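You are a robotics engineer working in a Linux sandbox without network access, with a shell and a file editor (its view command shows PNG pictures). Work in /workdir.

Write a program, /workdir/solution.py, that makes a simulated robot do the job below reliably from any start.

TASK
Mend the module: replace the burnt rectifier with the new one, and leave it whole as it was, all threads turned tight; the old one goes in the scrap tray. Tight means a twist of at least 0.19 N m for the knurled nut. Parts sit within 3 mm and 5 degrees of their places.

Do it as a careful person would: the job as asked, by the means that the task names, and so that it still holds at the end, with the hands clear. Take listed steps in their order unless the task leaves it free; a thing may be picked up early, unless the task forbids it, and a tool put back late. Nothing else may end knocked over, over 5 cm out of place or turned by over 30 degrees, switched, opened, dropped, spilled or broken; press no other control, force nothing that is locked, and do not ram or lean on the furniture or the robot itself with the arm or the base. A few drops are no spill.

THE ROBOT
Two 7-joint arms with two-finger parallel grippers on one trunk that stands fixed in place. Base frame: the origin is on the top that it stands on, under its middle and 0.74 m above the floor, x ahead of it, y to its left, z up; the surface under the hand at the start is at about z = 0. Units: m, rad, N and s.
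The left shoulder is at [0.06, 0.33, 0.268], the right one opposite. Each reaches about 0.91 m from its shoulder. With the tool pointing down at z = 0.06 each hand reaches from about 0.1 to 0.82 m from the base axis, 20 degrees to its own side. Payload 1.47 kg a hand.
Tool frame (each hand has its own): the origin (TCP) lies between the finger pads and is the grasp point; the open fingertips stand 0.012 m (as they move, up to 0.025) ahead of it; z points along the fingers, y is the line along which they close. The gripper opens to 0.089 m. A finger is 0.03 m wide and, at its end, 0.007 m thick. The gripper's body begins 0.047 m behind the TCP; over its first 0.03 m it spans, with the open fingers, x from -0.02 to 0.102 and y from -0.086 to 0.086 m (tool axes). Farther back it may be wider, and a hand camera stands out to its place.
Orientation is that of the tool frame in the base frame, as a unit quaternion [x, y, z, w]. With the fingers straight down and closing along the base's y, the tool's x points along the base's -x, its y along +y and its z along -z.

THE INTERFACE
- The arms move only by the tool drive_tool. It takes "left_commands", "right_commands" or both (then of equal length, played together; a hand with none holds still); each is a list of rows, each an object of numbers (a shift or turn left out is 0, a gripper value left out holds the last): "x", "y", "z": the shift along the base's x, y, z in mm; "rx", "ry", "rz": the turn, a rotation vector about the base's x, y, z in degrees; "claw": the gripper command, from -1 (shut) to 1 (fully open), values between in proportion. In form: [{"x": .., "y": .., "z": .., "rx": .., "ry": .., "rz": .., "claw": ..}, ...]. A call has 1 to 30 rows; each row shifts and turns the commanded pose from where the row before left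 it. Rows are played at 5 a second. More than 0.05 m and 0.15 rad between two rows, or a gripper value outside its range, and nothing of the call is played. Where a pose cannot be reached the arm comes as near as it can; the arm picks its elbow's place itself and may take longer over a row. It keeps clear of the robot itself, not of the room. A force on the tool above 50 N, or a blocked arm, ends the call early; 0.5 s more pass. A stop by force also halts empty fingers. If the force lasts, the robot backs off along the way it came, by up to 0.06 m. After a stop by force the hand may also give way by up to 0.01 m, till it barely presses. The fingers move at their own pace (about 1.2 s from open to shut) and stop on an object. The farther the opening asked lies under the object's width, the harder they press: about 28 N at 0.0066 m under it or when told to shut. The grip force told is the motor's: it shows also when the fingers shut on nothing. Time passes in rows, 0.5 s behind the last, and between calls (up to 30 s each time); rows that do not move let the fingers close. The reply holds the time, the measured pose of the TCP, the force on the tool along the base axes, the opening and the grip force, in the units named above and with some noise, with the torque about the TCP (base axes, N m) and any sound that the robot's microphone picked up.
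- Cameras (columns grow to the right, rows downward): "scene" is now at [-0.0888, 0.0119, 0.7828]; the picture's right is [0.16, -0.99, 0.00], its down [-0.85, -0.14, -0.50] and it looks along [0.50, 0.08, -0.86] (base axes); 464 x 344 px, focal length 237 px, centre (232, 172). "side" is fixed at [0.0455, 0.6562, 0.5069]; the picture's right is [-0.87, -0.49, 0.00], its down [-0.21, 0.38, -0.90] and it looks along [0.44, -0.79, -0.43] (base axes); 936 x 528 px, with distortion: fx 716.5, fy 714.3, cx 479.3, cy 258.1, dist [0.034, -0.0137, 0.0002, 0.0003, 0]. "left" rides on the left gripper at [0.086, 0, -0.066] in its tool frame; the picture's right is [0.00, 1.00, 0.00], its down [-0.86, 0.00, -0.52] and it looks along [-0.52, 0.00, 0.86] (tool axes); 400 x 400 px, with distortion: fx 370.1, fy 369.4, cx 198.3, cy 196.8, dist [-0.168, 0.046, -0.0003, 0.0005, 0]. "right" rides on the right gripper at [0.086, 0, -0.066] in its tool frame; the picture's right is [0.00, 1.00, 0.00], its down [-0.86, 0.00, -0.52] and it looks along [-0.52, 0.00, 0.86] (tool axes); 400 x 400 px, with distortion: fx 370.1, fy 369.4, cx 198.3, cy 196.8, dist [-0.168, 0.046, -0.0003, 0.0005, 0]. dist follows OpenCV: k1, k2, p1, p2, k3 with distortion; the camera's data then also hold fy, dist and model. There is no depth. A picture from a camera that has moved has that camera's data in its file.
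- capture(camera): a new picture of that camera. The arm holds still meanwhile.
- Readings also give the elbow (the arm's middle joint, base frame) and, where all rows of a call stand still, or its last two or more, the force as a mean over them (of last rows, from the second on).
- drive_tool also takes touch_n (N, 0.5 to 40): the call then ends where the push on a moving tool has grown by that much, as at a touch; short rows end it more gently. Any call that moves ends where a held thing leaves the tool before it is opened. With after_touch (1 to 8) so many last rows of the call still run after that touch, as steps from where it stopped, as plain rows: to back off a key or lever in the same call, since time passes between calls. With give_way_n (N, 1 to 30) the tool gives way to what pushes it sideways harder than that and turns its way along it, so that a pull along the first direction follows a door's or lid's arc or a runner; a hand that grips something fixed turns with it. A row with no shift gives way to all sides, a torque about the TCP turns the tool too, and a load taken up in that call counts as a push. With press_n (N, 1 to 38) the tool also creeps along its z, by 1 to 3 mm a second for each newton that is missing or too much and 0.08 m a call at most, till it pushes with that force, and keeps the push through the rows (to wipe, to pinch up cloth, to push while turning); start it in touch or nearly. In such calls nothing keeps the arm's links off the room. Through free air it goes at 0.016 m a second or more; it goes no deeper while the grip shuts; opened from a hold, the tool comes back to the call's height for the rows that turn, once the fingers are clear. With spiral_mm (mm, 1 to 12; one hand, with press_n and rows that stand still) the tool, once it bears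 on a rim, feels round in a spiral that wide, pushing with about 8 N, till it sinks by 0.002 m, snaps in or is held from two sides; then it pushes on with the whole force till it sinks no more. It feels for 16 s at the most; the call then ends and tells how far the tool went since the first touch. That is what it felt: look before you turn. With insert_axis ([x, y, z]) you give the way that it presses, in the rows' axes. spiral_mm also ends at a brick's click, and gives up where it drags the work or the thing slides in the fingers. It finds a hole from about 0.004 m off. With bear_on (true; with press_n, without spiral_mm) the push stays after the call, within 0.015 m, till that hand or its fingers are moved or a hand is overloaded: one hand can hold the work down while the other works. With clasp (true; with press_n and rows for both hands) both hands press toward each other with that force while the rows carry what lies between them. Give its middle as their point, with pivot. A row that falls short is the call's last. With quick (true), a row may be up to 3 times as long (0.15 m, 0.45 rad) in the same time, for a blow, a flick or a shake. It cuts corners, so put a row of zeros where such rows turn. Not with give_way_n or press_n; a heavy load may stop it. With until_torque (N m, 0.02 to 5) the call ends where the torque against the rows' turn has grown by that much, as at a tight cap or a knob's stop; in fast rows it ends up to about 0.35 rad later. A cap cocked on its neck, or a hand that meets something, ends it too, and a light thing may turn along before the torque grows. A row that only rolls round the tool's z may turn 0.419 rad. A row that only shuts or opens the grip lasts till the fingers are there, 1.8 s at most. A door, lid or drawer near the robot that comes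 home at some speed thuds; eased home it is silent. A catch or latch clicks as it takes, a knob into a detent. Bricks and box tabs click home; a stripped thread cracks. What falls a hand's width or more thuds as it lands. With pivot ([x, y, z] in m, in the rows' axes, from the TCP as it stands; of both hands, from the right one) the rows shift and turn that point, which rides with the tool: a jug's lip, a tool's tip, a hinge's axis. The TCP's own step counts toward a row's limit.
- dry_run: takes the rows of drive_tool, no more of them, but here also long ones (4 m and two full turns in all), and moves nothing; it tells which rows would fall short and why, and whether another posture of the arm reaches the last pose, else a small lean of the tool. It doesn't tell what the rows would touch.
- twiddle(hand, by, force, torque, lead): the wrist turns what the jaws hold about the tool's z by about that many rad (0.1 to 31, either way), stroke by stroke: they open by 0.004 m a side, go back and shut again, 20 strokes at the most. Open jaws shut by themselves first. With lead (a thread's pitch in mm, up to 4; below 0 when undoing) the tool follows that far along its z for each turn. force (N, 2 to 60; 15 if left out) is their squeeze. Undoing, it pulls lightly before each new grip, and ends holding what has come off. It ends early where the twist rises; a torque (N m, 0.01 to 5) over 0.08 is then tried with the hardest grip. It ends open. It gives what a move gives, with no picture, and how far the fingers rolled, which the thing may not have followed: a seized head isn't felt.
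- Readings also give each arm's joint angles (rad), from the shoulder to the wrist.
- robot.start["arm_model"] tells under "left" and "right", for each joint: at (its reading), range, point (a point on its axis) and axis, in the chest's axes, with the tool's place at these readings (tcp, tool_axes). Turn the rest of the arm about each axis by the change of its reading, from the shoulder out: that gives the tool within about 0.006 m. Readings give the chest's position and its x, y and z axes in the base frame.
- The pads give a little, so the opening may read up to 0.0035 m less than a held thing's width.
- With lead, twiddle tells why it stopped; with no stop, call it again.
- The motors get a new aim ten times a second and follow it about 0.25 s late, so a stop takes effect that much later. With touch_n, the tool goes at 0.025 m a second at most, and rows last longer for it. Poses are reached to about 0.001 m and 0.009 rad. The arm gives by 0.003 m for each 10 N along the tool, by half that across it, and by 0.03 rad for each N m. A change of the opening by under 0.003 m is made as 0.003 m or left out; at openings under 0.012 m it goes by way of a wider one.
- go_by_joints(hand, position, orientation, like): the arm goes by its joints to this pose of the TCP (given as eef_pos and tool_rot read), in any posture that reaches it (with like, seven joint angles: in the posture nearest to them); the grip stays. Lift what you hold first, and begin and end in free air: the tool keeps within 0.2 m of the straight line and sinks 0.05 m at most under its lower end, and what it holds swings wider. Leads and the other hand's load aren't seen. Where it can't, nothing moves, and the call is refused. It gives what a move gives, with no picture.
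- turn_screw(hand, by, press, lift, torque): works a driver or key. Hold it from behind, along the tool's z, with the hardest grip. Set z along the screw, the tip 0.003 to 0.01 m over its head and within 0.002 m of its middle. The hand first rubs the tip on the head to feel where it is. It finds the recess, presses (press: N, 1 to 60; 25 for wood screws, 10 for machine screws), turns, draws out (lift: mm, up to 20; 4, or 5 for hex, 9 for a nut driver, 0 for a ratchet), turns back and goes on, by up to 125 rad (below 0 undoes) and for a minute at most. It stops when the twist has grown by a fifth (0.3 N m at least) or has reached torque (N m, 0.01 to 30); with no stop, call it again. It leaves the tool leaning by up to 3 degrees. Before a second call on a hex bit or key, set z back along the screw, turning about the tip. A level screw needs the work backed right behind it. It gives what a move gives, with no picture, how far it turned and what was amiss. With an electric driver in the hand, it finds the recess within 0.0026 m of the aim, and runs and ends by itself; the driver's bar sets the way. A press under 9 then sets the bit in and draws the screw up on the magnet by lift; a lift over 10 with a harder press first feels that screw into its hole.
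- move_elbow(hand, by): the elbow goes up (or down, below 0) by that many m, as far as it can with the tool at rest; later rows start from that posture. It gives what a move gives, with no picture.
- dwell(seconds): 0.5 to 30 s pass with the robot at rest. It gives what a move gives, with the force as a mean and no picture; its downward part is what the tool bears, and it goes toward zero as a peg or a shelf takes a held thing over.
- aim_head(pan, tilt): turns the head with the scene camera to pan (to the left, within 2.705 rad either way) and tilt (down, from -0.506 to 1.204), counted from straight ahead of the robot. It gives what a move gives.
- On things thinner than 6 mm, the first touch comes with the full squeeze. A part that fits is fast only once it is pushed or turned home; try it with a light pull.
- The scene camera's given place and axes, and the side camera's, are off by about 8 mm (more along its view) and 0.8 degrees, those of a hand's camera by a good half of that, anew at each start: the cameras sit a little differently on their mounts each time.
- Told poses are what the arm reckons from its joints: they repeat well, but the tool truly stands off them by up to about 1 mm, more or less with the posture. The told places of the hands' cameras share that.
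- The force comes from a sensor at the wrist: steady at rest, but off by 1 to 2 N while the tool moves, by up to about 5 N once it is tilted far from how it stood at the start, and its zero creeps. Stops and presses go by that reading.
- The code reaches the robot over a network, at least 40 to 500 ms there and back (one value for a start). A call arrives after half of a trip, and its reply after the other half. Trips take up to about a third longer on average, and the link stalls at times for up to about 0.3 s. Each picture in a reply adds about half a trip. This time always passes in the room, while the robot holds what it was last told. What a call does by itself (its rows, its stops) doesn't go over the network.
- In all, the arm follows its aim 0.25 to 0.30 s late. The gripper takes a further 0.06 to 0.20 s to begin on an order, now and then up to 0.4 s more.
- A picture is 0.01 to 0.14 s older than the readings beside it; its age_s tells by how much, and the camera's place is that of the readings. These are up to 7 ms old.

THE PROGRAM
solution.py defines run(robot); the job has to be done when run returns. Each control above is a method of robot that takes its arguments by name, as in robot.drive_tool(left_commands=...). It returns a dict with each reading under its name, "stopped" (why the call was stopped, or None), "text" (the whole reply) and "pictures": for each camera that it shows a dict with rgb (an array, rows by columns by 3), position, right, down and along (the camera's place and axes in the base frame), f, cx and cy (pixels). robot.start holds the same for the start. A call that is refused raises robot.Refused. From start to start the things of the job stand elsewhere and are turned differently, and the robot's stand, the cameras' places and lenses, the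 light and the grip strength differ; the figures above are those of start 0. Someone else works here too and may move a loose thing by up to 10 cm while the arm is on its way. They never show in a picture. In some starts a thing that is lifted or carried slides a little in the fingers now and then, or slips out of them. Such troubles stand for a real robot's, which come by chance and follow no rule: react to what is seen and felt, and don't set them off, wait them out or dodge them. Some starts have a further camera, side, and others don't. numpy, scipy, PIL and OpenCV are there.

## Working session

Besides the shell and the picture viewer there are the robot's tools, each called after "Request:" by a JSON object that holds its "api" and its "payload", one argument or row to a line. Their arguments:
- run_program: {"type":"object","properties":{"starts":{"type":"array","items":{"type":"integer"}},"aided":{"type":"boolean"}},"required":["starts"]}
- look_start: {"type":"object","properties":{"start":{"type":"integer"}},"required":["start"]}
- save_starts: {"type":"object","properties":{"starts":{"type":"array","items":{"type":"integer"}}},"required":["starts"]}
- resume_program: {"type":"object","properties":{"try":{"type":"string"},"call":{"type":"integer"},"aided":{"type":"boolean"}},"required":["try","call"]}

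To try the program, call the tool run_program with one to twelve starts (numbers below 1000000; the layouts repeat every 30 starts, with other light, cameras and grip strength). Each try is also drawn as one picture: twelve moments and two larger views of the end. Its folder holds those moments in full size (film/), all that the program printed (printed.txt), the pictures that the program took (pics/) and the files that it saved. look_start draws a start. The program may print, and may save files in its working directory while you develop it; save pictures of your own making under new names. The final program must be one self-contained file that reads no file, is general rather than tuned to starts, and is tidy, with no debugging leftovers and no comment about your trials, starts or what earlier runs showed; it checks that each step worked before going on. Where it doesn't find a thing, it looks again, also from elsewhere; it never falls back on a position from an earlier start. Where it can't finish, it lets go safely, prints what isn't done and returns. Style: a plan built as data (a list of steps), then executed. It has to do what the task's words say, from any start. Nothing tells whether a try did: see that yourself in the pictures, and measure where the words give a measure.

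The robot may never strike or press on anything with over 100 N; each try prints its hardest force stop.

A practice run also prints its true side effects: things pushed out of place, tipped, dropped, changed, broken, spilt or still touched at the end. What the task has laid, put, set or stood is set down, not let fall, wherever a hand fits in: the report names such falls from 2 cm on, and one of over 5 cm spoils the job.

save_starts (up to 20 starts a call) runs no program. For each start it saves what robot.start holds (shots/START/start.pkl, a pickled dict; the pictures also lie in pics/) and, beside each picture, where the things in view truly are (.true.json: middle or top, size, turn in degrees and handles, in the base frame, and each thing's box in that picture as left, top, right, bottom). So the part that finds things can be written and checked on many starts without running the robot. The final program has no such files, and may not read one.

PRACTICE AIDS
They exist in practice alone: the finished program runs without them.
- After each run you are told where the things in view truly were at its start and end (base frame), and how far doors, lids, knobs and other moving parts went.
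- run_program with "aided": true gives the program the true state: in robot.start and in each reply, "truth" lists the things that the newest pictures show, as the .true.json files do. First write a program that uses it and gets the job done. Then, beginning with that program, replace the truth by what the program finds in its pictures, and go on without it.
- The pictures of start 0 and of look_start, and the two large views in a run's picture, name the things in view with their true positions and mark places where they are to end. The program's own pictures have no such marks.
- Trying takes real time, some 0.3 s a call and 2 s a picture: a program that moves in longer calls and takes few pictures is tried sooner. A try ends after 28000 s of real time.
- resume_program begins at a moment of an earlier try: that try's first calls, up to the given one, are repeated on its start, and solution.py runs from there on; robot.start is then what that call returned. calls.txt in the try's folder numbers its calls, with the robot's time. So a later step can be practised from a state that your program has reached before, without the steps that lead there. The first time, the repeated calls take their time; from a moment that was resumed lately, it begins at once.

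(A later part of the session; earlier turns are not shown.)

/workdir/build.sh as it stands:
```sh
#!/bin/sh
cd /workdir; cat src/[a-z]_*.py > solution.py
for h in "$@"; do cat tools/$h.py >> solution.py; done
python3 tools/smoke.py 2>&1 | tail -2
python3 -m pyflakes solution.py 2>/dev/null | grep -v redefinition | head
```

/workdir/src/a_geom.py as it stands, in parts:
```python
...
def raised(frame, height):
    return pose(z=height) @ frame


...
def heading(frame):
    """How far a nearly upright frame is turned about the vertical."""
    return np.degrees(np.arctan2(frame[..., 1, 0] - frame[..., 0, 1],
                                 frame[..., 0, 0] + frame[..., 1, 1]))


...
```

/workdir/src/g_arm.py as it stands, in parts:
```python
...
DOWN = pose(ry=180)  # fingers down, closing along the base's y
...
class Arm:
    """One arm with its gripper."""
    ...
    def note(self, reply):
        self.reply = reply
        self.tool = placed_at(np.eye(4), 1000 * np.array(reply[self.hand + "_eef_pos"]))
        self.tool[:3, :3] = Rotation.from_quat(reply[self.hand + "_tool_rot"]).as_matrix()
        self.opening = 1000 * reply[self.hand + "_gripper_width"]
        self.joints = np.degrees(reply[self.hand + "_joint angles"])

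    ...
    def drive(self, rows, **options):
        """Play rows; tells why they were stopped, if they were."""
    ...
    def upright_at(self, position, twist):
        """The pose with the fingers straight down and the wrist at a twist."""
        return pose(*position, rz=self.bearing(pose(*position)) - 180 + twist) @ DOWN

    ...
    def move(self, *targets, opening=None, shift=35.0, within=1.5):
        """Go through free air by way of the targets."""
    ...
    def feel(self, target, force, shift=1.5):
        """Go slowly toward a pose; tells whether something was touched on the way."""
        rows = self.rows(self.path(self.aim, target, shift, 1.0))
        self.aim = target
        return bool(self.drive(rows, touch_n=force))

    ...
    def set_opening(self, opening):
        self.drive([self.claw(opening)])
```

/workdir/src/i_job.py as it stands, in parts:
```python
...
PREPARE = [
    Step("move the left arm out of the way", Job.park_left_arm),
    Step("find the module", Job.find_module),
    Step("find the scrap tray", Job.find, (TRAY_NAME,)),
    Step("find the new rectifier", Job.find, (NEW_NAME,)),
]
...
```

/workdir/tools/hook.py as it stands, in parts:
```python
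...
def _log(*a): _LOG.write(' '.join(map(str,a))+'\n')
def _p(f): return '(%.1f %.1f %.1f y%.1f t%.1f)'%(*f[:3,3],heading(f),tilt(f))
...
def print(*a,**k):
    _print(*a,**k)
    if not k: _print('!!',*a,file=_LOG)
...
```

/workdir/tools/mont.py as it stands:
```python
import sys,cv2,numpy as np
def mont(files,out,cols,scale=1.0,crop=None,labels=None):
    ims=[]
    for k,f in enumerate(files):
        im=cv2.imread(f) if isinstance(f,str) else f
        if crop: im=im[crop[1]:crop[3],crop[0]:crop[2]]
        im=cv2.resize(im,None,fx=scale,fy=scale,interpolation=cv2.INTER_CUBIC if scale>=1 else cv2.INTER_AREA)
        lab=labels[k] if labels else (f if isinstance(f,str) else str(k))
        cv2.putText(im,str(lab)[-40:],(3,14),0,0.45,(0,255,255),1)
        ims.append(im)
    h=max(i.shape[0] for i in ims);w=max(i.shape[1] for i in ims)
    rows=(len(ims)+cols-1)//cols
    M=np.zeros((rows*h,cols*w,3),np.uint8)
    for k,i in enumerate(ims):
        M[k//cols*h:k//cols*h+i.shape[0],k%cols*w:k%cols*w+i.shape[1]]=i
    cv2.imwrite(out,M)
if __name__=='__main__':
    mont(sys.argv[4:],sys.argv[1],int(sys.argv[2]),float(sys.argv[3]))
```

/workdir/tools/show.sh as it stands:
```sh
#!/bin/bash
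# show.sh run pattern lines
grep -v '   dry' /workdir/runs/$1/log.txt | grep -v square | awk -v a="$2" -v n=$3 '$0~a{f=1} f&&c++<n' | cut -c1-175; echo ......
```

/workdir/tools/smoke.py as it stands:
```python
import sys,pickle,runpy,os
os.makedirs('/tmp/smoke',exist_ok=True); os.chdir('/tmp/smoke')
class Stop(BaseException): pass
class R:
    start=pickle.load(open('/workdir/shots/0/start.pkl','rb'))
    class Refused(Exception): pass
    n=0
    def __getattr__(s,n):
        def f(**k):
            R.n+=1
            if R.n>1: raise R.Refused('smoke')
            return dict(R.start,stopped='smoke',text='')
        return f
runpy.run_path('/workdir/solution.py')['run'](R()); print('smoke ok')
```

```bash
cd /workdir && tools/show.sh 021_start13 'find the scrap' 14; tools/show.sh 021_start14 '== fit the new' 60; tools/show.sh 021_start29 '== fit the link' 40
```

```text
== find the scrap tray call 18 cpu 8
!! Trying to find the scrap tray: the arm fell short.
   rec scrap tray [12, 13] (453.3 194.8 15.5 y-90.0 t0.0) q2.58 s0.70 l19590 err [ 0.3 -0.2  0.5] yaw 0 tilt 0 
== find the new rectifier call 73 cpu 12
   rec new rectifier [15, 16] (312.9 -15.9 14.5 y8.6 t0.3) q2.51 s0.65 l2846 err [-0.  0. -1.] yaw -0 tilt 0 
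== undo the nut call 83 cpu 15
   rec knurled nut [17] (412.9 29.9 65.4 y-93.0 t1.3) q1.97 s0.62 linf err [-0.3 -0.3 -1.1] yaw -3 tilt 0 
  #87 drive_tool {'touch_n': 5} t108 [413.2  29.8 108.3] F [-0.1, 0.2, -0.3] w38.5  
  #88 twiddle {'by': -31, 'force': 30, 'lead': -0.8} t175 [412.7  29.7 110.1] F [-0.1, 0.1, -0.4] w39.3 -15.359 
   rec knurled nut [18] (412.2 29.6 66.5 y-96.0 t0.8) q2.08 s0.53 linf err [ 0.1 -0.3 -2. ] yaw -166 tilt 0 
  #97 drive_tool {'touch_n': 5} t192 [413.3  29.6 110.3] F [-0.1, 0.0, -0.1] w39.3  
  #98 twiddle {'by': -31, 'force': 30, 'lead': -0.8} t259 [412.7  29.4 112.5] F [-0.2, -0.1, -0.2] w37.5 -15.359 
   rec knurled nut [19] (412.5 30.0 69.4 y-92.0 t1.5) q2.16 s0.58 linf err [ 0.3 -0.3 -1.1] yaw 40 tilt 0 
  #106 drive_tool {'touch_n': 5} t274 [413.1  30.2 112.3] F [-0.1, 0.1, -0.5] w37.2  
......
== fit the new rectifier, red corner to red dot call 120 cpu 40
 choose new rectifier fitted grip (6.0 -0.0 27.2 y180.0 t0.0) open 43 target (363.5 -19.8 53.1 y-89.8 t0.0)
   rec new rectifier [27] (436.8 -95.8 15.2 y41.0 t0.0) q2.43 s0.65 l1218 err [ 0.8  0.2 -0.3] yaw -0 tilt 0 
  #131 drive_tool {'touch_n': 5} t374 [441.9 -91.7  43. ] F [0.5, 0.0, -0.4] w42.5  
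   rec new rectifier [28] (363.9 -20.7 91.7 y-89.7 t1.6) q1.37 s0.31 linf err [-0.1 -1.4  1.2] yaw 0 tilt 1 inhand d0.5
  #138 drive_tool {'touch_n': 4} t393 [271.8 102.5  43.1] F [0.7, 0.1, 0.1] w28.5  stopped in row 23 (right hand): the force on the tool changed by as mu
!! Trying to fit the new rectifier, red corner to red dot: the new rectifier did not sit in the fingers as it should.
   rec new rectifier [30, 31] (270.1 108.7 15.0 y-71.0 t0.8) q2.31 s0.58 l2601 err [ 0.  -0.2 -0.5] yaw 0 tilt 0 
   rec new rectifier [30, 31] (270.2 108.6 15.1 y-70.9 t0.9) q2.31 s0.58 l2596 err [ 0.1 -0.3 -0.4] yaw 0 tilt 0 
   rec new rectifier [30, 31, 32] (270.1 108.9 15.0 y-71.0 t0.5) q2.36 s0.60 l4184 err [ 0.  -0.2 -0.5] yaw 0 tilt 0 
 choose new rectifier fitted grip (-0.0 0.0 27.2 y0.0 t0.0) open 43 target (363.5 -19.8 53.1 y-89.8 t0.0)
   rec new rectifier [33] (270.3 108.6 15.3 y-70.9 t0.0) q2.70 s0.76 l1398 err [ 0.3 -0.4 -0.2] yaw 0 tilt 0 
  #161 drive_tool {'touch_n': 5} t429 [270.5 108.5  42.4] F [0.4, -0.2, -0.4] w42.5  
   rec new rectifier [34] (363.4 -20.6 90.0 y-90.2 t1.6) q0.87 s0.56 linf err [ 0.4 -1.3 -0.5] yaw -0 tilt 0 inhand d-0.9
  #167 drive_tool {'touch_n': 4} t440 [363.3 -19.4 106.6] F [0.5, -0.2, 0.1] w28.5  stopped in row 6 (right hand): the force on the tool changed by as muc
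  #168 drive_tool {'press_n': 8, 'spiral_mm': 2} t445 [362.4 -21.5  80.5] F [0.6, -0.3, 0.3] w28.5  stopped in row 5 (right hand): it sank and bears again, or is held fro
   rec new rectifier [35] (363.4 -20.0 53.8 y-89.7 t0.2) q1.99 s0.83 l1524 err [0.4 1.  0.3] yaw 0 tilt 0 
== fit the link board call 172 cpu 55
 choose link board fitted grip (0.0 0.0 23.0 y-90.0 t0.0) open 80 target (363.5 -19.8 64.1 y-89.7 t0.0)
   rec link board [36] (347.7 -151.9 14.7 y-95.7 t0.3) q-2.99 s0.00 l1832 err [ 71.6 -39.9  -0.3] yaw 1 tilt 0 
   rec link board None
   rec link board None
   rec link board [41, 42] (275.4 -110.9 14.7 y-96.4 t0.3) q2.51 s0.75 l12004 err [ 0.4  0.1 -0.3] yaw 1 tilt 0 
!! Trying to fit the link board: the link board had moved.
 choose link board fitted grip (0.0 0.0 23.0 y-90.0 t0.0) open 80 target (363.5 -19.8 64.1 y-89.7 t0.0)
   rec link board [43] (275.8 -111.1 15.3 y-96.5 t0.0) q2.59 s0.75 l9030 err [ 0.8 -0.1  0.3] yaw 1 tilt 0 
  #201 drive_tool {'touch_n': 5} t485 [ 275.9 -111.1   38.1] F [0.6, -0.4, -0.1] w79.9  
   rec link board [44] (363.3 -19.7 91.0 y-89.5 t0.1) q1.97 s0.63 linf err [1.3 0.3 0. ] yaw 0 tilt 0 inhand d-0.2
  #207 drive_tool {'touch_n': 4} t496 [363.8 -19.4  97.5] F [0.3, -0.6, 0.3] w65.9  stopped in row 8 (right hand): the force on the tool changed by as muc
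  #208 drive_tool {'press_n': 8, 'spiral_mm': 2} t501 [363.  -21.   87.6] F [0.6, -0.4, 1.0] w65.9  stopped in row 5 (right hand): it sank and bears again, or is held fro
   rec link board [45] (363.6 -20.3 66.1 y-89.7 t0.1) q2.05 s0.30 l6135 err [1.6 0.8 2.1] yaw 0 tilt 0 
== set the nut on the stud call 212 cpu 61
 choose knurled nut fitted grip (0.0 0.0 43.3 y-150.0 t0.0) open 40 target (363.5 -19.8 72.0 y0.2 t0.0)
   rec knurled nut [46] (259.7 -23.5 15.1 y6.3 t0.2) q2.09 s0.72 linf err [ 0.6  0.5 -0.4] yaw 56 tilt 0 
  #218 drive_tool {'touch_n': 5} t512 [259.8 -23.4  58.5] F [0.3, 0.0, 0.0] w40.0  
   rec knurled nut [47] (364.8 -19.3 91.1 y-0.1 t4.6) q2.20 s0.34 linf err [0.8 0.2 0.5] yaw 49 tilt 1 inhand d0.4
  #228 drive_tool {'touch_n': 4} t527 [365.7 -18.7 114.7] F [0.0, 0.4, 0.1] w25.2  stopped in row 9 (right hand): the force on the tool changed by as muc
   rec knurled nut [48] (363.6 -20.3 70.2 y-4.8 t1.8) q1.93 s0.66 linf err [ 0.3 -0.7 -1.4] yaw 43 tilt 0 
== tighten the nut call 231 cpu 62
   rec knurled nut [49] (364.0 -20.0 71.0 y5.8 t1.8) q1.94 s0.68 linf err [ 0.8 -0.4 -0.5] yaw 54 tilt 0 
  #235 drive_tool {'touch_n': 5} t537 [363.8 -20.1 114.5] F [0.5, -0.2, -0.2] w38.5  
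  #236 twiddle {'by': 31, 'force': 20, 'lead': 0.8, 'torque': 0.3} t602 [362.6 -20.2 112.3] F [0.5, -0.4, -0.3] w38.9 18.326 
   rec knurled nut [50] (363.2 -19.7 66.8 y-3.2 t3.7) q2.07 s0.61 linf err [-0.5 -0.3 -1.7] yaw 16 tilt 0 
  #242 drive_tool {'touch_n': 5} t615 [363.2 -20.5 109.7] F [0.4, -0.3, -0.2] w38.9  
  #243 twiddle {'by': 31, 'force': 20, 'lead': 0.8, 'torque': 0.3} t678 [363.4 -19.9 108.3] F [0.1, -0.2, -0.2] w37.4 18.326 
   rec knurled nut [51] (363.1 -20.2 64.0 y3.0 t2.5) q1.90 s0.45 linf err [-0.1 -0.7 -2.6] yaw -6 tilt 0 
  #249 drive_tool {'touch_n': 5} t690 [363.7 -20.  107.3] F [0.3, -0.4, -0.2] w37.4  
  #250 twiddle {'by': 31, 'force': 20, 'lead': 0.8, 'torque': 0.3} t707 [362.7 -19.7 107.1] F [0.3, -0.5, -0.4] w39.2 2.059 the twist at the wrist rose to the torque asked for
   rec knurled nut [52] (363.5 -19.9 65.7 y0.2 t0.1) q0.73 s0.72 linf err [ 0.4  0.1 -0.8] yaw 90 tilt 0 
   rec link board [54] (363.1 -21.0 63.8 y-89.6 t0.8) q1.69 s0.51 l6946 err [ 1.2 -0.1 -0.2] yaw 0 tilt 0 
== check that the burnt rectifier is in the tray call 257 cpu 64
   rec scrap tray [56] (403.8 144.9 15.2 y-89.8 t0.0) q2.51 s0.53 l20717 err [ 0.8 -0.1  0.2] yaw 0 tilt 0 
   rec burnt rectifier [58] (403.7 146.8 19.1 y-80.2 t0.2) q1.84 s0.60 linf err [ 0.6 -0.2 -0.4] yaw -0 tilt 0 
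== take the hand clear call 265 cpu 65
!! The module is mended.
elbow [-0.06   -0.444   0.451   0.1146] [ 0.2291 -0.159   0.5662 41.7144] pics 59 calls 266
......
== fit the link board call 140 cpu 24
 choose link board fitted grip (0.0 0.0 23.0 y-90.0 t0.0) open 80 target (411.5 -21.2 64.0 y-89.8 t0.0)
   rec link board [28] (416.0 -165.7 15.4 y-99.8 t0.3) q2.64 s0.87 l8883 err [-1.9 -0.7  0.4] yaw 0 tilt 0 
  #146 drive_tool {'touch_n': 5} t385 [ 416.8 -165.    38. ] F [0.4, 0.1, -0.6] w79.9  
   rec link board [29] (411.7 -21.2 91.8 y-89.8 t0.9) q2.31 s0.65 linf err [-1.3 -1.3 -0.2] yaw 0 tilt 0 inhand d0.6
  #155 drive_tool {'touch_n': 4} t400 [411.1 -21.   87. ] F [-0.1, 0.2, 0.3] w66.0  stopped in row 14 (right hand): the force on the tool changed by as mu
   rec link board [30] (411.3 -21.7 65.3 y-89.5 t0.2) q2.18 s0.64 l5503 err [-0.7 -1.7  1.3] yaw -0 tilt 0 
== set the nut on the stud call 158 cpu 25
 choose knurled nut fitted grip (0.0 0.0 43.3 y-120.0 t0.0) open 40 target (411.5 -21.2 71.9 y0.0 t0.0)
   rec knurled nut [31] (305.6 -25.3 15.2 y-0.0 t0.1) q1.91 s0.79 linf err [-1.4 -1.3 -0.3] yaw 45 tilt 0 
  #164 drive_tool {'touch_n': 5} t411 [305.7 -26.3  59.1] F [0.2, 0.2, -0.9] w39.9  
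   rec knurled nut [32] (411.8 -21.5 89.9 y-0.1 t0.6) q2.17 s0.74 linf err [-1.2 -1.6 -0.6] yaw 45 tilt 0 inhand d-1.1
  #173 drive_tool {'touch_n': 4} t424 [411.2 -21.7 114.9] F [0.3, 0.1, -0.1] w25.1  stopped in row 9 (right hand): the force on the tool changed by as muc
   rec knurled nut [33] (411.5 -21.3 71.1 y-0.2 t0.0) q1.83 s0.66 linf err [-1.6 -1.3 -0.4] yaw 45 tilt 0 
== tighten the nut call 176 cpu 27
   rec knurled nut [34] (411.0 -21.9 69.6 y-1.4 t1.5) q1.90 s0.65 linf err [-2.3 -2.  -1.9] yaw 44 tilt 0 
  #180 drive_tool {'touch_n': 5} t434 [410.9 -22.2 113.2] F [0.1, -0.1, -0.7] w38.0  
  #181 twiddle {'by': 31, 'force': 20, 'lead': 0.8, 'torque': 0.3} t499 [412.1 -21.3 110.7] F [0.3, 0.0, -0.8] w38.9 18.5 
   rec knurled nut [35] (411.5 -21.3 69.1 y-0.2 t0.1) q1.60 s0.59 linf err [-1.5 -1.3  0.6] yaw 24 tilt 0 
  #188 drive_tool {'touch_n': 5} t513 [411.9 -21.4 112.6] F [0.1, 0.3, -0.6] w38.9  
  #189 twiddle {'by': 31, 'force': 20, 'lead': 0.8, 'torque': 0.3} t578 [412.3 -21.1 110.4] F [0.1, 0.0, -0.7] w37.3 18.5 
   rec knurled nut [36] (411.6 -21.3 66.1 y-0.3 t0.2) q1.56 s0.61 linf err [-1.4 -1.3 -0.4] yaw 6 tilt 0 
  #196 drive_tool {'touch_n': 5} t591 [412.4 -20.7 109.7] F [0.0, 0.0, -0.7] w37.3  
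  #197 twiddle {'by': 31, 'force': 20, 'lead': 0.8, 'torque': 0.3} t607 [412.4 -20.8 109.6] F [-0.1, 0.1, -0.7] w39.3 1.728 the twist at the wrist rose to the torque asked for
   rec knurled nut [37] (410.9 -21.3 64.7 y0.5 t1.4) q0.77 s0.61 linf err [-2.4 -1.2 -1.8] yaw 91 tilt 0 
   rec link board [39] (411.7 -22.2 64.2 y-92.8 t1.3) q1.83 s0.61 l5335 err [-1.2 -1.1  0.2] yaw 0 tilt 0 
== check that the burnt rectifier is in the tray call 204 cpu 29
   rec scrap tray [41] (452.1 143.6 15.1 y-90.0 t0.0) q2.50 s0.61 l21580 err [-0.9 -1.4  0.1] yaw 0 tilt 0 
   rec burnt rectifier [43] (450.8 145.7 19.0 y-80.6 t0.2) q2.26 s0.67 linf err [-1.3 -1.3 -0.5] yaw 0 tilt 0 
== take the hand clear call 212 cpu 30
!! The module is mended.
elbow [-0.0569 -0.3992  0.4279  0.    ] [ 0.2389 -0.1479  0.5651 30.0252] pics 44 calls 213
......
```

```bash
cd /workdir && python3 - <<'E'
import pickle,glob
for run in sorted(glob.glob('runs/021_*')):
    out=[]
    for f in sorted(glob.glob(run+'/v*.pkl'))[-14:]:
        t=pickle.load(open(f,'rb'))['truth']
        out.append('%s/%s/%s'%tuple(t.get(n,{}).get('yaw') for n in('link board','new rectifier','heat sink')))
    print(run,' '.join(out))
E
sed -n 14,80p runs/021_start13/calls.txt | cut -c1-200; grep -n 'dry' runs/021_start13/log.txt | head -50 | cut -c1-200
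```

```text
runs/021_start13 -90.0/-90.0/-90.0 -90.0/-90.0/-90.0 -90.0/-90.0/-90.0 -90.0/-90.0/-90.0 -90.0/-90.0/-90.0 -90.0/-90.0/-90.0 -91.0/-91.0/-91.0 -91.0/-91.0/-90.0 -91.0/-91.0/-90.0 -91.0/-91.0/-90.0 -91.0/-91.0/-90.0 -91.0/-91.0/-90.0 -91.0/-91.0/-90.0 -91.0/-91.0/-90.0
runs/021_start14 -90.0/-90.0/-90.0 -90.0/-90.0/-90.0 -90.0/-90.0/-90.0 -90.0/-90.0/-90.0 -90.0/-90.0/-90.0 -90.0/-90.0/-90.0 -90.0/-90.0/-90.0 -90.0/-89.0/-89.0 -90.0/-89.0/-89.0 -90.0/-89.0/-89.0 -90.0/-89.0/-89.0 -90.0/-89.0/-89.0 -90.0/-89.0/-89.0 -90.0/-89.0/-89.0
runs/021_start19 -90.0/-90.0/-90.0 -90.0/-90.0/-90.0 -90.0/-90.0/-90.0 -90.0/-90.0/-90.0 -90.0/-90.0/-90.0 -90.0/-90.0/-90.0 -90.0/-90.0/-90.0 -89.0/-89.0/-89.0 -89.0/-89.0/-89.0 -89.0/-89.0/-89.0 -89.0/-89.0/-89.0 -89.0/-89.0/-89.0 -89.0/-89.0/-89.0 -89.0/-89.0/-89.0
runs/021_start21 -91.0/-91.0/-90.0 -91.0/-91.0/-90.0 -91.0/-91.0/-90.0 -91.0/-91.0/-90.0 -91.0/-91.0/-90.0 -91.0/-91.0/-90.0 -91.0/-91.0/-90.0 -91.0/-90.0/-89.0 -91.0/-90.0/-89.0 -91.0/-90.0/-89.0 -91.0/-90.0/-89.0 -91.0/-90.0/-89.0 -91.0/-90.0/-89.0 -91.0/-90.0/-89.0
runs/021_start22 -89.0/-89.0/-90.0 -89.0/-89.0/-90.0 -89.0/-89.0/-90.0 -89.0/-89.0/-90.0 -89.0/-89.0/-90.0 -90.0/-90.0/-90.0 -89.0/-89.0/-90.0 -89.0/-89.0/-90.0 -89.0/-89.0/-90.0 -89.0/-89.0/-90.0 -89.0/-89.0/-90.0 -89.0/-89.0/-90.0 -89.0/-89.0/-90.0 -89.0/-89.0/-90.0
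runs/021_start29 -89.0/-90.0/-90.0 -89.0/-90.0/-90.0 -89.0/-90.0/-90.0 -89.0/-90.0/-90.0 -89.0/-90.0/-90.0 -90.0/-90.0/-90.0 -90.0/-90.0/-90.0 -93.0/-90.0/-90.0 -93.0/-90.0/-90.0 -93.0/-90.0/-90.0 -93.0/-90.0/-90.0 -93.0/-90.0/-90.0 -93.0/-90.0/-90.0 -93.0/-90.0/-90.0
14 21.3 s drive_tool
15 21.4 s capture
16 21.7 s dry_run
17 25.0 s drive_tool
18 25.1 s capture
19 28.2 s drive_tool
20 29.7 s go_by_joints
21 29.9 s dry_run
22 32.4 s drive_tool
23 32.6 s capture
24 33.0 s dry_run
25 35.5 s drive_tool
26 35.6 s capture
27 35.9 s dry_run
28 36.1 s dry_run
29 40.0 s drive_tool
30 40.9 s drive_tool
31 41.9 s drive_tool
32 44.1 s drive_tool
33 44.2 s capture
34 46.2 s drive_tool
35 46.4 s dry_run
36 47.5 s drive_tool
37 49.5 s drive_tool
38 49.6 s capture
39 49.8 s dry_run
40 50.0 s dry_run
41 50.1 s dry_run
42 50.2 s dry_run
43 50.4 s dry_run
44 54.9 s drive_tool
45 55.1 s dry_run
46 59.3 s drive_tool
47 59.5 s capture
48 59.8 s dry_run
49 62.5 s drive_tool
50 62.6 s capture
51 63.0 s dry_run
52 65.7 s drive_tool
53 65.9 s capture
54 66.2 s dry_run
55 66.4 s dry_run
56 66.5 s dry_run
57 66.6 s dry_run
58 66.8 s dry_run
59 66.9 s dry_run
60 67.0 s dry_run
61 70.1 s drive_tool
62 71.0 s drive_tool
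63 73.1 s drive_tool
64 74.2 s drive_tool
65 74.3 s capture
66 74.6 s dry_run
67 74.7 s dry_run
68 74.8 s dry_run
69 79.1 s drive_tool
70 80.0 s drive_tool
71 81.3 s drive_tool
72 82.5 s drive_tool
73 82.7 s capture
74 84.8 s dry_run
75 89.4 s drive_tool
76 90.4 s drive_tool
77 90.5 s capture
78 91.3 s dry_run
79 93.8 s drive_tool
80 94.0 s capture
6:   dry right hand would fall short: row 1 (row 1: the arm is stretched; short by 0.018 m and 0.017 rad; no clear posture reaches the last pose from here; it 
7:   dry right hand would fall short: row 2 (row 2: the arm is stretched; short by 0.053 m and 0.785 rad; no clear posture reaches the last pose from here; it 
8:   dry right hand would fall short: row 2 (row 2: the arm is stretched; short by 0.057 m and 0.855 rad; no clear posture reaches the last pose from here; it 
9:   dry right hand would fall short: row 2 (row 2: the arm is stretched; short by 0.054 m and 0.855 rad; no clear posture reaches the last pose from here; it 
10:   dry right hand would fall short: row 2 (row 2: the arm is stretched; short by 0.038 m and 0.628 rad; no clear posture reaches the last pose from here; it 
12:   dry right hand would fall short: row 1 (row 1: the arm is stretched; short by 0.042 m and 0.122 rad; no clear posture reaches the last pose from here; it 
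13:   dry right hand would fall short: row 1 (row 1: the arm is stretched; short by 0.041 m and 0.14 rad; no clear posture reaches the last pose from here; it d
14:   dry right hand would fall short: row 1 (row 1: the arm is stretched; short by 0.039 m and 0.157 rad; no clear posture reaches the last pose from here; it 
15:   dry right hand would fall short: row 1 (row 1: the arm is stretched; short by 0.036 m and 0.209 rad; no clear posture reaches the last pose from here; it 
16:   dry right hand would fall short: row 1 (row 1: the arm is stretched; short by 0.027 m and 0.14 rad; no clear posture reaches the last pose from here; it d
17:   dry right hand would fall short: row 1 (row 1: the arm is stretched; short by 0.027 m and 0.227 rad; no clear posture reaches the last pose from here; it 
18:   dry right hand would fall short: row 1, 2 (row 1: the arm is stretched; short by 0.04 m and 0.593 rad; no clear posture reaches the last pose from here; i
19:   dry right hand would fall short: row 1, 2 (row 1: the arm is stretched; short by 0.013 m and 0.209 rad; no clear posture reaches the last pose from here; 
```

```bash
cd /workdir && python3 - <<'E'
import pickle,glob
for run in sorted(glob.glob('runs/01[235]_*')+glob.glob('runs/020_*')+glob.glob('runs/01[01]_*')):
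    fs=sorted(glob.glob(run+'/v*.pkl'))
    if not fs: continue
    t=pickle.load(open(fs[-1],'rb'))['truth']
    print(run,'%s/%s/%s'%tuple(t.get(n,{}).get('yaw') for n in('link board','new rectifier','heat sink')),end=' | ')
import numpy as np,cv2
ims=[]
for n in range(5,13):
    p=pickle.load(open('runs/021_start13/v%03d.pkl'%n,'rb'))['pic']['rgb']
    ims.append(np.asarray(p,np.uint8))
cv2.imwrite('view/a.png',np.vstack([np.hstack(ims[:4]),np.hstack(ims[4:])])[...,::-1])
E
cat tools/dev.py; cat tools/t18.py
```

```text
runs/011_start0 -90.0/-96.0/-90.0 | runs/012_start0 -90.0/-89.0/-89.0 | runs/013_start1 -89.0/-89.0/-89.0 | runs/013_start28 -44.0/-44.0/-44.0 | runs/013_start3 -90.0/-90.0/-89.0 | runs/013_start4 -90.0/-90.0/-90.0 | runs/013_start6 -90.0/-80.0/-90.0 | runs/013_start7 -89.0/-90.0/-90.0 | runs/015_start15 -89.0/-89.0/-89.0 | runs/015_start4 -89.0/-89.0/-89.0 | runs/015_start6 -90.0/-89.0/-89.0 | runs/015_start8 -89.0/-89.0/-89.0 | runs/020_start12 -91.0/-90.0/-89.0 | runs/020_start18 -89.0/-89.0/-89.0 | runs/020_start28 -43.0/-44.0/-44.0 | runs/020_start5 -89.0/-90.0/-90.0 | import glob,pickle,sys,os,time,json
import numpy as np, cv2
sys.path.insert(0,'/workdir/tools')
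from mont import mont
def source(pat='[a-z]_*.py'): return ''.join(open(f).read() for f in sorted(glob.glob('/workdir/src/'+pat)))
exec(compile(source(),'src','exec'),globals())
def overlay(view,things,draw=None,s=3,box=None,gamma=0.75):
    im=(255*(view.rgb[:,:,::-1]/255.)**gamma).astype(np.uint8)
    im=cv2.resize(im,None,fx=s,fy=s,interpolation=cv2.INTER_CUBIC)
    o=view.camera[:3,3]
    for sh,fr in (draw if draw is not None else things):
        e=sh.edges; P=carry(fr,e.points); d=unit(P-o)
        fa=np.einsum('ij,ij->i',e.normals_a@fr[:3,:3].T,d)<0; fb=np.einsum('ij,ij->i',e.normals_b@fr[:3,:3].T,d)<0
        k=np.where(e.smooth,fa!=fb,fa|fb)
        dep,_=cast(things,o,d); k&=dep>length(P-o)-0.5
        for u,v in view.project(P[k]):
            if 0<=u<view.size[0] and 0<=v<view.size[1]: cv2.circle(im,(int((u+.5)*s*16-8),int((v+.5)*s*16-8)),14,(0,255,255),-1,cv2.LINE_AA,4)
    if box is not None: im=im[max(0,int(box[1]*s)):int(box[3]*s),max(0,int(box[0]*s)):int(box[2]*s)]
    return im
def backproject(view,px,frame,z):
    r=view.rays(np.array(px,float).reshape(-1,2))@frame[:3,:3]; o=carry(inverse(frame),view.camera[:3,3])
    return np.round(o+r*((z-o[2])/r[:,2])[:,None],1)
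def load_pic(path):
    p=json.load(open(path.replace('.png','.json'))); p['rgb']=cv2.imread(path)[:,:,::-1]; return p
def dataset(n):
    C=pickle.load(open('/workdir/view/calib.pkl','rb'))[str(n)]; d=pickle.load(open('/workdir/'+C['file'],'rb'))
    views={}
    for v in d['views']:
        w=View(v['pic'],C['corr'],[(fingers(v['opening']),v['tool'])]); w.tool=v['tool']; views[v['tag']]=w
    S=C['poses'][1]
    things=[(TABLE,np.eye(4)),(SLAB,S),(LEAFLET,S),(SCRAP_TRAY,S@pose(-165,40)),(OLD,C['poses'][0]@pose(z=38))]+list(zip((SINK,NEST,BOARD,NUT),C['poses']))
    return d,views,things,S
def loadview(run,n):
    d=pickle.load(open(f'{run}/v{n:03d}.pkl','rb')); w=View(d['pic'],d['mount'],[(fingers(d['opening']),d['tool'])])
    w.pallet_colour=d['ref']; w.likelihood=likelihoods(w.smooth,d['ref']); w.things=[(globals()[s],f) for s,f in d['things']]; w.d=d; w.n=n; return w
PAL=np.array([[140,170,170],[60,110,40],[200,200,200],[255,180,180],[30,30,30],[20,50,110],[0,0,255],[0,255,0],[0,200,255],[160,40,0],[230,230,255],[90,90,200],[90,70,70]],np.uint8)
def classes(w):
    m=PAL[w.likelihood.argmax(2)]; m[w.likelihood.max(2)<=STRAY]=(255,0,255); return m
# replay single-view recognitions and a share of the others with the current source
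exec(open('/workdir/tools/dev.py').read())
from multiprocessing import Pool
cv2.setNumThreads(1)
def err(P,t): return length(carry(P,[0,0,t['size'][2]*500])-1000*np.array(t['centre'])),abs(tilt(P)-t['tilt'])
def job(f):
    r=pickle.load(open(f,'rb')); run=os.path.dirname(f); t=r['truth']
    if t is None or r['name']==TRAY_NAME or len(r['views'])>1: return None
    part=PARTS[r['name']]; known=[(globals()[s],fr) for s,fr in r['known']]
    views=[loadview(run,n) for n in r['views']]
    for v in views: v.expect(known)
    if r['axes'] is None: s=recognise(views,known,part,r['guesses'],r['spread'])
    else: s=recognise(views,known,part._replace(twins=()),r['guesses'],IN_FINGERS,pose(rz=heading(views[0].d['tool']@DOWN)))
    twin=abs(wrapped(heading(s.pose@inverse(r['guesses'][0]))))>45 and r['name']!=NUT_NAME
    return f[14:],r['name'][:6],r['axes'] is not None,(*r['result'][1:3],*err(r['result'][0],t)),(s.quality,s.support,*err(s.pose,t)),convincing(s),twin,err(r['guesses'][0],t)
fs=sorted(sum([glob.glob('/workdir/runs/%s*/rec*_1.pkl'%a) for a in sys.argv[1:]],[]))
with Pool(2) as p: R=[r for r in p.map(job,fs,8) if r]
for f,n,h,o,w,c,tw,g in R:
    wrong=w[2]>3.3 or w[3]>7
    if wrong==c or tw or (c and w[1]+w[0]/10<0.52): print(f,n,'hand' if h else '','old q%.2f s%.2f e%.1f t%.0f'%o,'new q%.2f s%.2f e%.1f t%.0f'%w,'guess e%.1f t%.0f'%g,'WRONG' if wrong else '','accepted' if c else 'REFUSED','TWIN' if tw else '')
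print(len(R),'mean err old/new',np.mean([[r[3][2],r[4][2]] for r in R if r[3][2]<5 and r[4][2]<5],0))
```

View /workdir/view/a.png

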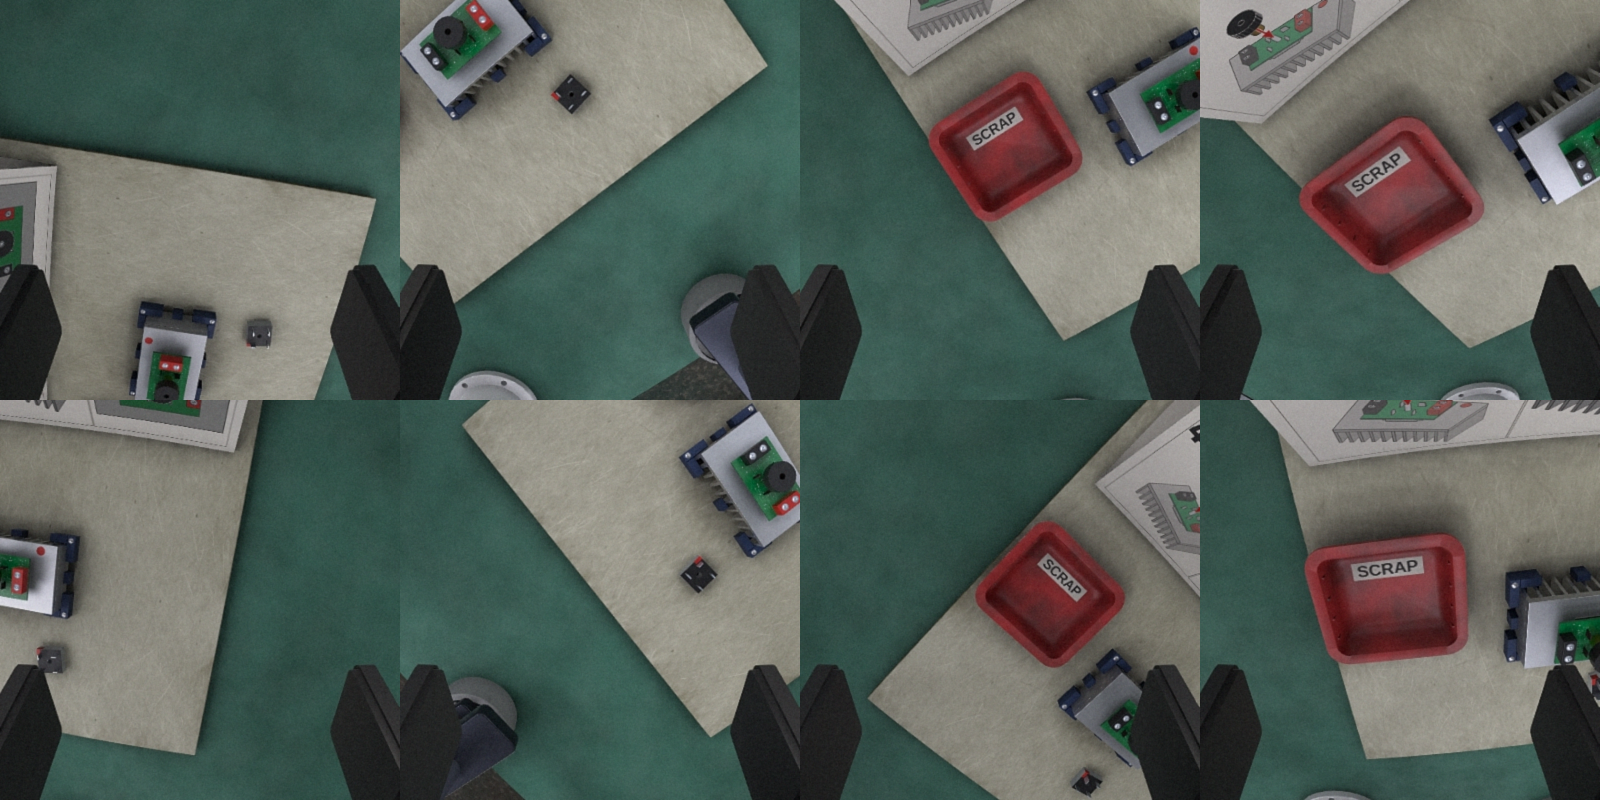

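```bash
cd /workdir && cat >> tools/hook.py <<'E'
_move=Arm.move
def _move2(self,*t,**k):
    a=self.aim; q=np.round(self.joints)
    try: _move(self,*t,**k)
    except Trouble as e:
        if 'short' in str(e): _log('   SHORT from',_p(a@DOWN),q,'to',[_p(x@DOWN) for x in t],'at',_p(self.tool@DOWN),np.round(self.joints),self.reply['text'][:400].replace('\n',' | '))
        raise
Arm.move=_move2
E
cat > tools/x_short.py <<'E'
PLAN=PREPARE
E
./build.sh hook x_short >/dev/null; rm -f log.txt
```

```text
(no output)
```

Request:
{"api": "run_program", "payload": {
  "starts": [13],
  "aided": true
}}

```text
start 13: the program ran to its end; ended at 75 s after 56 calls; force stops 0; side effects: none; picture: runs/022_start13/film.png
truly, at the start (base frame, m): new rectifier middle [0.313, -0.016, 0.026], turned 9.0 degrees; link board middle [0.413, 0.03, 0.071], turned -90.0 degrees; knurled nut middle [0.413, 0.03, 0.08], turned -90.0 degrees; burnt rectifier middle [0.413, 0.03, 0.063], turned -90.0 degrees; scrap tray top [0.453, 0.195, 0.019], turned -90.0 degrees; scrap tray middle [0.453, 0.195, 0.029], turned -90.0 degrees; heat sink middle [0.413, 0.03, 0.047], turned -90.0 degrees; rework pallet middle [0.493, 0.03, 0.016], turned -90.0 degrees; leaflet middle [0.664, 0.03, 0.148], turned -90.0 degrees
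truly, at the end (base frame, m): new rectifier middle [0.313, -0.016, 0.026], turned 9.0 degrees; link board middle [0.413, 0.03, 0.071], turned -90.0 degrees; knurled nut middle [0.413, 0.03, 0.08], turned -90.0 degrees; burnt rectifier middle [0.413, 0.03, 0.063], turned -90.0 degrees; scrap tray top [0.453, 0.195, 0.019], turned -90.0 degrees; heat sink middle [0.413, 0.03, 0.047], turned -90.0 degrees; rework pallet middle [0.493, 0.03, 0.016], turned -90.0 degrees; scrap tray middle [0.453, 0.195, 0.029], turned -90.0 degrees
The module is mended.
```

```bash
cd /workdir && grep -v '   dry' runs/022_start13/log.txt | cut -c1-900; grep -c 'fell short' runs/0[12]*/printed.txt | grep -v ':0'
```

```text
== move the left arm out of the way call 0 cpu 0
== find the module call 1 cpu 0
 module True (413.0 30.0 15.0 y-89.6 t0.0) mount [0.1 1.5 0.1]
== find the scrap tray call 18 cpu 8
  #20 square [ 66   9 -28 120  19  51  89] -> [ 37   8   2 120  12  50  94] t30 
  #32 square [ 69  55 -32  24   8 102  84] -> [ 69  55 -32  24   8 103  84] t43 
  #35 square [ 69  55 -32  24   8 103  84] -> [ 67  54 -22  25   0 102  86] t46 
   rec scrap tray [8, 9] (453.3 194.6 15.2 y-89.4 t0.0) q2.62 s0.62 l20935 err [ 0.3 -0.4  0.2] yaw 1 tilt 0 
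== find the new rectifier call 46 cpu 11
   rec new rectifier [11, 12] (312.9 -16.1 14.8 y9.0 t0.3) q2.48 s0.61 l2854 err [-0.1 -0.1 -0.7] yaw 0 tilt 0 
== take the hand clear call 55 cpu 15
!! The module is mended.
elbow [-0.0391 -0.429   0.3979  0.1146] [ 0.208  -0.09    0.565  32.3745] pics 13 calls 56
runs/013_start6/printed.txt:6
runs/021_start13/printed.txt:1
```

```bash
cd /workdir && grep -l 'tray had moved' runs/*/printed.txt; grep -h 'had moved' runs/0*/printed.txt | sort | uniq -c | sort -rn | head; cat > tools/x_torque.py <<'E'


def run(robot):
    arm = Arm(robot, "right")
    nut = np.array([412.4, -20.8, 109.6])
    tool = arm.upright_at(nut, 0)
    arm.move(raised(arm.tool, 30), raised(tool, 80), opening=40)
    arm.move(raised(tool, 30))
    arm.feel(tool, 5, shift=3)
    arm.set_opening(0)
    def show(tag):
        r = robot.dwell(seconds=0.5)
        arm.note(r)
        t = [x for x in robot.capture(camera="right").get("truth", []) if x["name"] in ("knurled nut", "link board", "heat sink")]
        print(tag, "hand yaw %.1f" % heading(arm.tool @ DOWN), r["right_ft_torque"], "w %.1f" % arm.opening, [(x["name"][:4], x["yaw"]) for x in t])
    show("gripped")
    for i in range(8):
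        arm.drive([{"rz": -0.7}, {}])
        show("tighten")
        if abs(arm.reply["right_ft_torque"][2]) > 0.27: break
    for i in range(16):
        arm.drive([{"rz": 1.0 if i < 10 else 4.0}, {}])
        show("undo")
    arm.set_opening(40)
    arm.move(raised(arm.tool, 50))
E
./build.sh x_torque >/dev/null; sed -n 205,214p runs/021_start29/calls.txt
```

```text
      4 Trying to set the nut aside: the knurled nut had moved.
      2 fit the new rectifier, red corner to red dot: the new rectifier had moved
      1 fit the link board: the link board had moved
      1 Trying to fit the link board: the link board had moved.
205 612.8 s dry_run
206 614.8 s drive_tool
207 614.9 s capture
208 615.0 s capture
209 615.4 s dry_run
210 616.8 s drive_tool
211 616.8 s capture
212 616.9 s capture
213 621.7 s drive_tool
```

Request:
{"api": "resume_program", "payload": {
  "try": "runs/021_start29",
  "call": 203,
  "aided": true
}}

```text
start 29: the program crashed; ended at 678 s after 80 calls; force stops 0; side effects: none; picture: runs/023_start29/film.png
truly, at the start (base frame, m): new rectifier middle [0.488, -0.009, 0.026], turned 51.0 degrees; link board middle [0.413, -0.02, 0.071], turned -90.0 degrees; knurled nut middle [0.413, -0.02, 0.08], turned -90.0 degrees; burnt rectifier middle [0.413, -0.02, 0.063], turned -90.0 degrees; scrap tray top [0.453, 0.145, 0.019], turned -90.0 degrees; heat sink middle [0.413, -0.02, 0.047], turned -90.0 degrees; scrap tray middle [0.453, 0.145, 0.029], turned -90.0 degrees; rework pallet middle [0.493, -0.02, 0.016], turned -90.0 degrees; leaflet middle [0.664, -0.02, 0.148], turned -90.0 degrees
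truly, at the end (base frame, m): new rectifier middle [0.413, -0.02, 0.063], turned -90.0 degrees; link board middle [0.413, -0.02, 0.071], turned -93.0 degrees; knurled nut middle [0.413, -0.02, 0.08], turned -81.0 degrees; burnt rectifier middle [0.452, 0.147, 0.03], turned -81.0 degrees; scrap tray top [0.453, 0.145, 0.019], turned -90.0 degrees; heat sink middle [0.413, -0.02, 0.047], turned -90.0 degrees; rework pallet middle [0.493, -0.02, 0.016], turned -90.0 degrees; scrap tray middle [0.453, 0.145, 0.029], turned -90.0 degrees; leaflet middle [0.664, -0.02, 0.148], turned -90.0 degrees; blue plug middle [0.382, 0.685, 0.007], turned -90.0 degrees
en hand yaw -141.9 [0.03, -0.07, 0.12] w 25.7 [('link', -94.0), ('knur', -91.0), ('heat', -91.0)]
tighten hand yaw -142.9 [0.01, -0.02, -0.01] w 25.7 [('link', -94.0), ('knur', -91.0), ('heat', -91.0)]
tighten hand yaw -143.3 [-0.05, -0.09, 0.12] w 25.7 [('link', -94.0), ('knur', -91.0), ('heat', -90.0)]
tighten hand yaw -144.1 [0.01, 0.04, 0.14] w 25.7 [('link', -94.0), ('knur', -91.0), ('heat', -91.0)]
undo hand yaw -143.2 [-0.09, -0.06, 0.02] w 25.7 [('link', -93.0), ('knur', -90.0), ('heat', -90.0)]
undo hand yaw -142.3 [0.07, 0.08, -0.13] w 25.7 [('link', -93.0), ('knur', -89.0), ('heat', -89.0)]
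undo hand yaw -141.4 [0.02, 0.06, -0.19] w 25.7 [('link', -93.0), ('knur', -89.0), ('heat', -89.0)]
undo hand yaw -140.5 [0.03, 0.01, -0.17] w 25.7 [('link', -93.0), ('knur', -88.0), ('heat', -89.0)]
undo hand yaw -139.6 [0.14, 0.14, -0.14] w 25.7 [('link', -93.0), ('knur', -87.0), ('heat', -89.0)]
undo hand yaw -138.5 [-0.22, -0.12, -0.06] w 25.7 [('link', -93.0), ('knur', -86.0), ('heat', -89.0)]
undo hand yaw -137.5 [-0.02, 0.04, -0.17] w 25.7 [('link', -93.0), ('knur', -86.0), ('heat', -89.0)]
undo hand yaw -136.7 [0.01, 0.09, -0.14] w 25.7 [('link', -93.0), ('knur', -85.0), ('heat', -89.0)]
undo hand yaw -135.6 [0.0, 0.06, -0.06] w 25.7 [('link', -93.0), ('knur', -84.0), ('heat', -89.0)]
undo hand yaw -134.5 [-0.08, 0.03, -0.11] w 25.7 [('link', -93.0), ('knur', -83.0), ('heat', -89.0)]
undo hand yaw -130.3 [0.01, -0.01, -0.06] w 26.1 [('link', -93.0), ('knur', -83.0), ('heat', -89.0)]
undo hand yaw -126.6 [-0.05, 0.03, -0.01] w 26.1 [('link', -93.0), ('knur', -82.0), ('heat', -89.0)]
undo hand yaw -122.5 [-0.07, 0.0, -0.02] w 26.1 [('link', -93.0), ('knur', -82.0), ('heat', -89.0)]
undo hand yaw -118.5 [-0.02, -0.02, -0.03] w 25.7 [('link', -93.0), ('knur', -81.0), ('heat', -89.0)]
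undo hand yaw -114.2 [-0.07, -0.05, 0.01] w 25.1 [('link', -93.0), ('knur', -81.0), ('heat', -89.0)]
undo hand yaw -110.4 [-0.05, -0.02, -0.05] w 24.8 [('link', -93.0), ('knur', -81.0), ('heat', -89.0)]
Traceback (most recent call last):
  File "solution.py", line 1763, in run
    arm.move(raised(arm.tool, 50))
    ~~~~~~~~^^^^^^^^^^^^^^^^^^^^^^
  File "solution.py", line 994, in move
    raise Trouble("the arm fell short")
<run_path>.Trouble: the arm fell short
```

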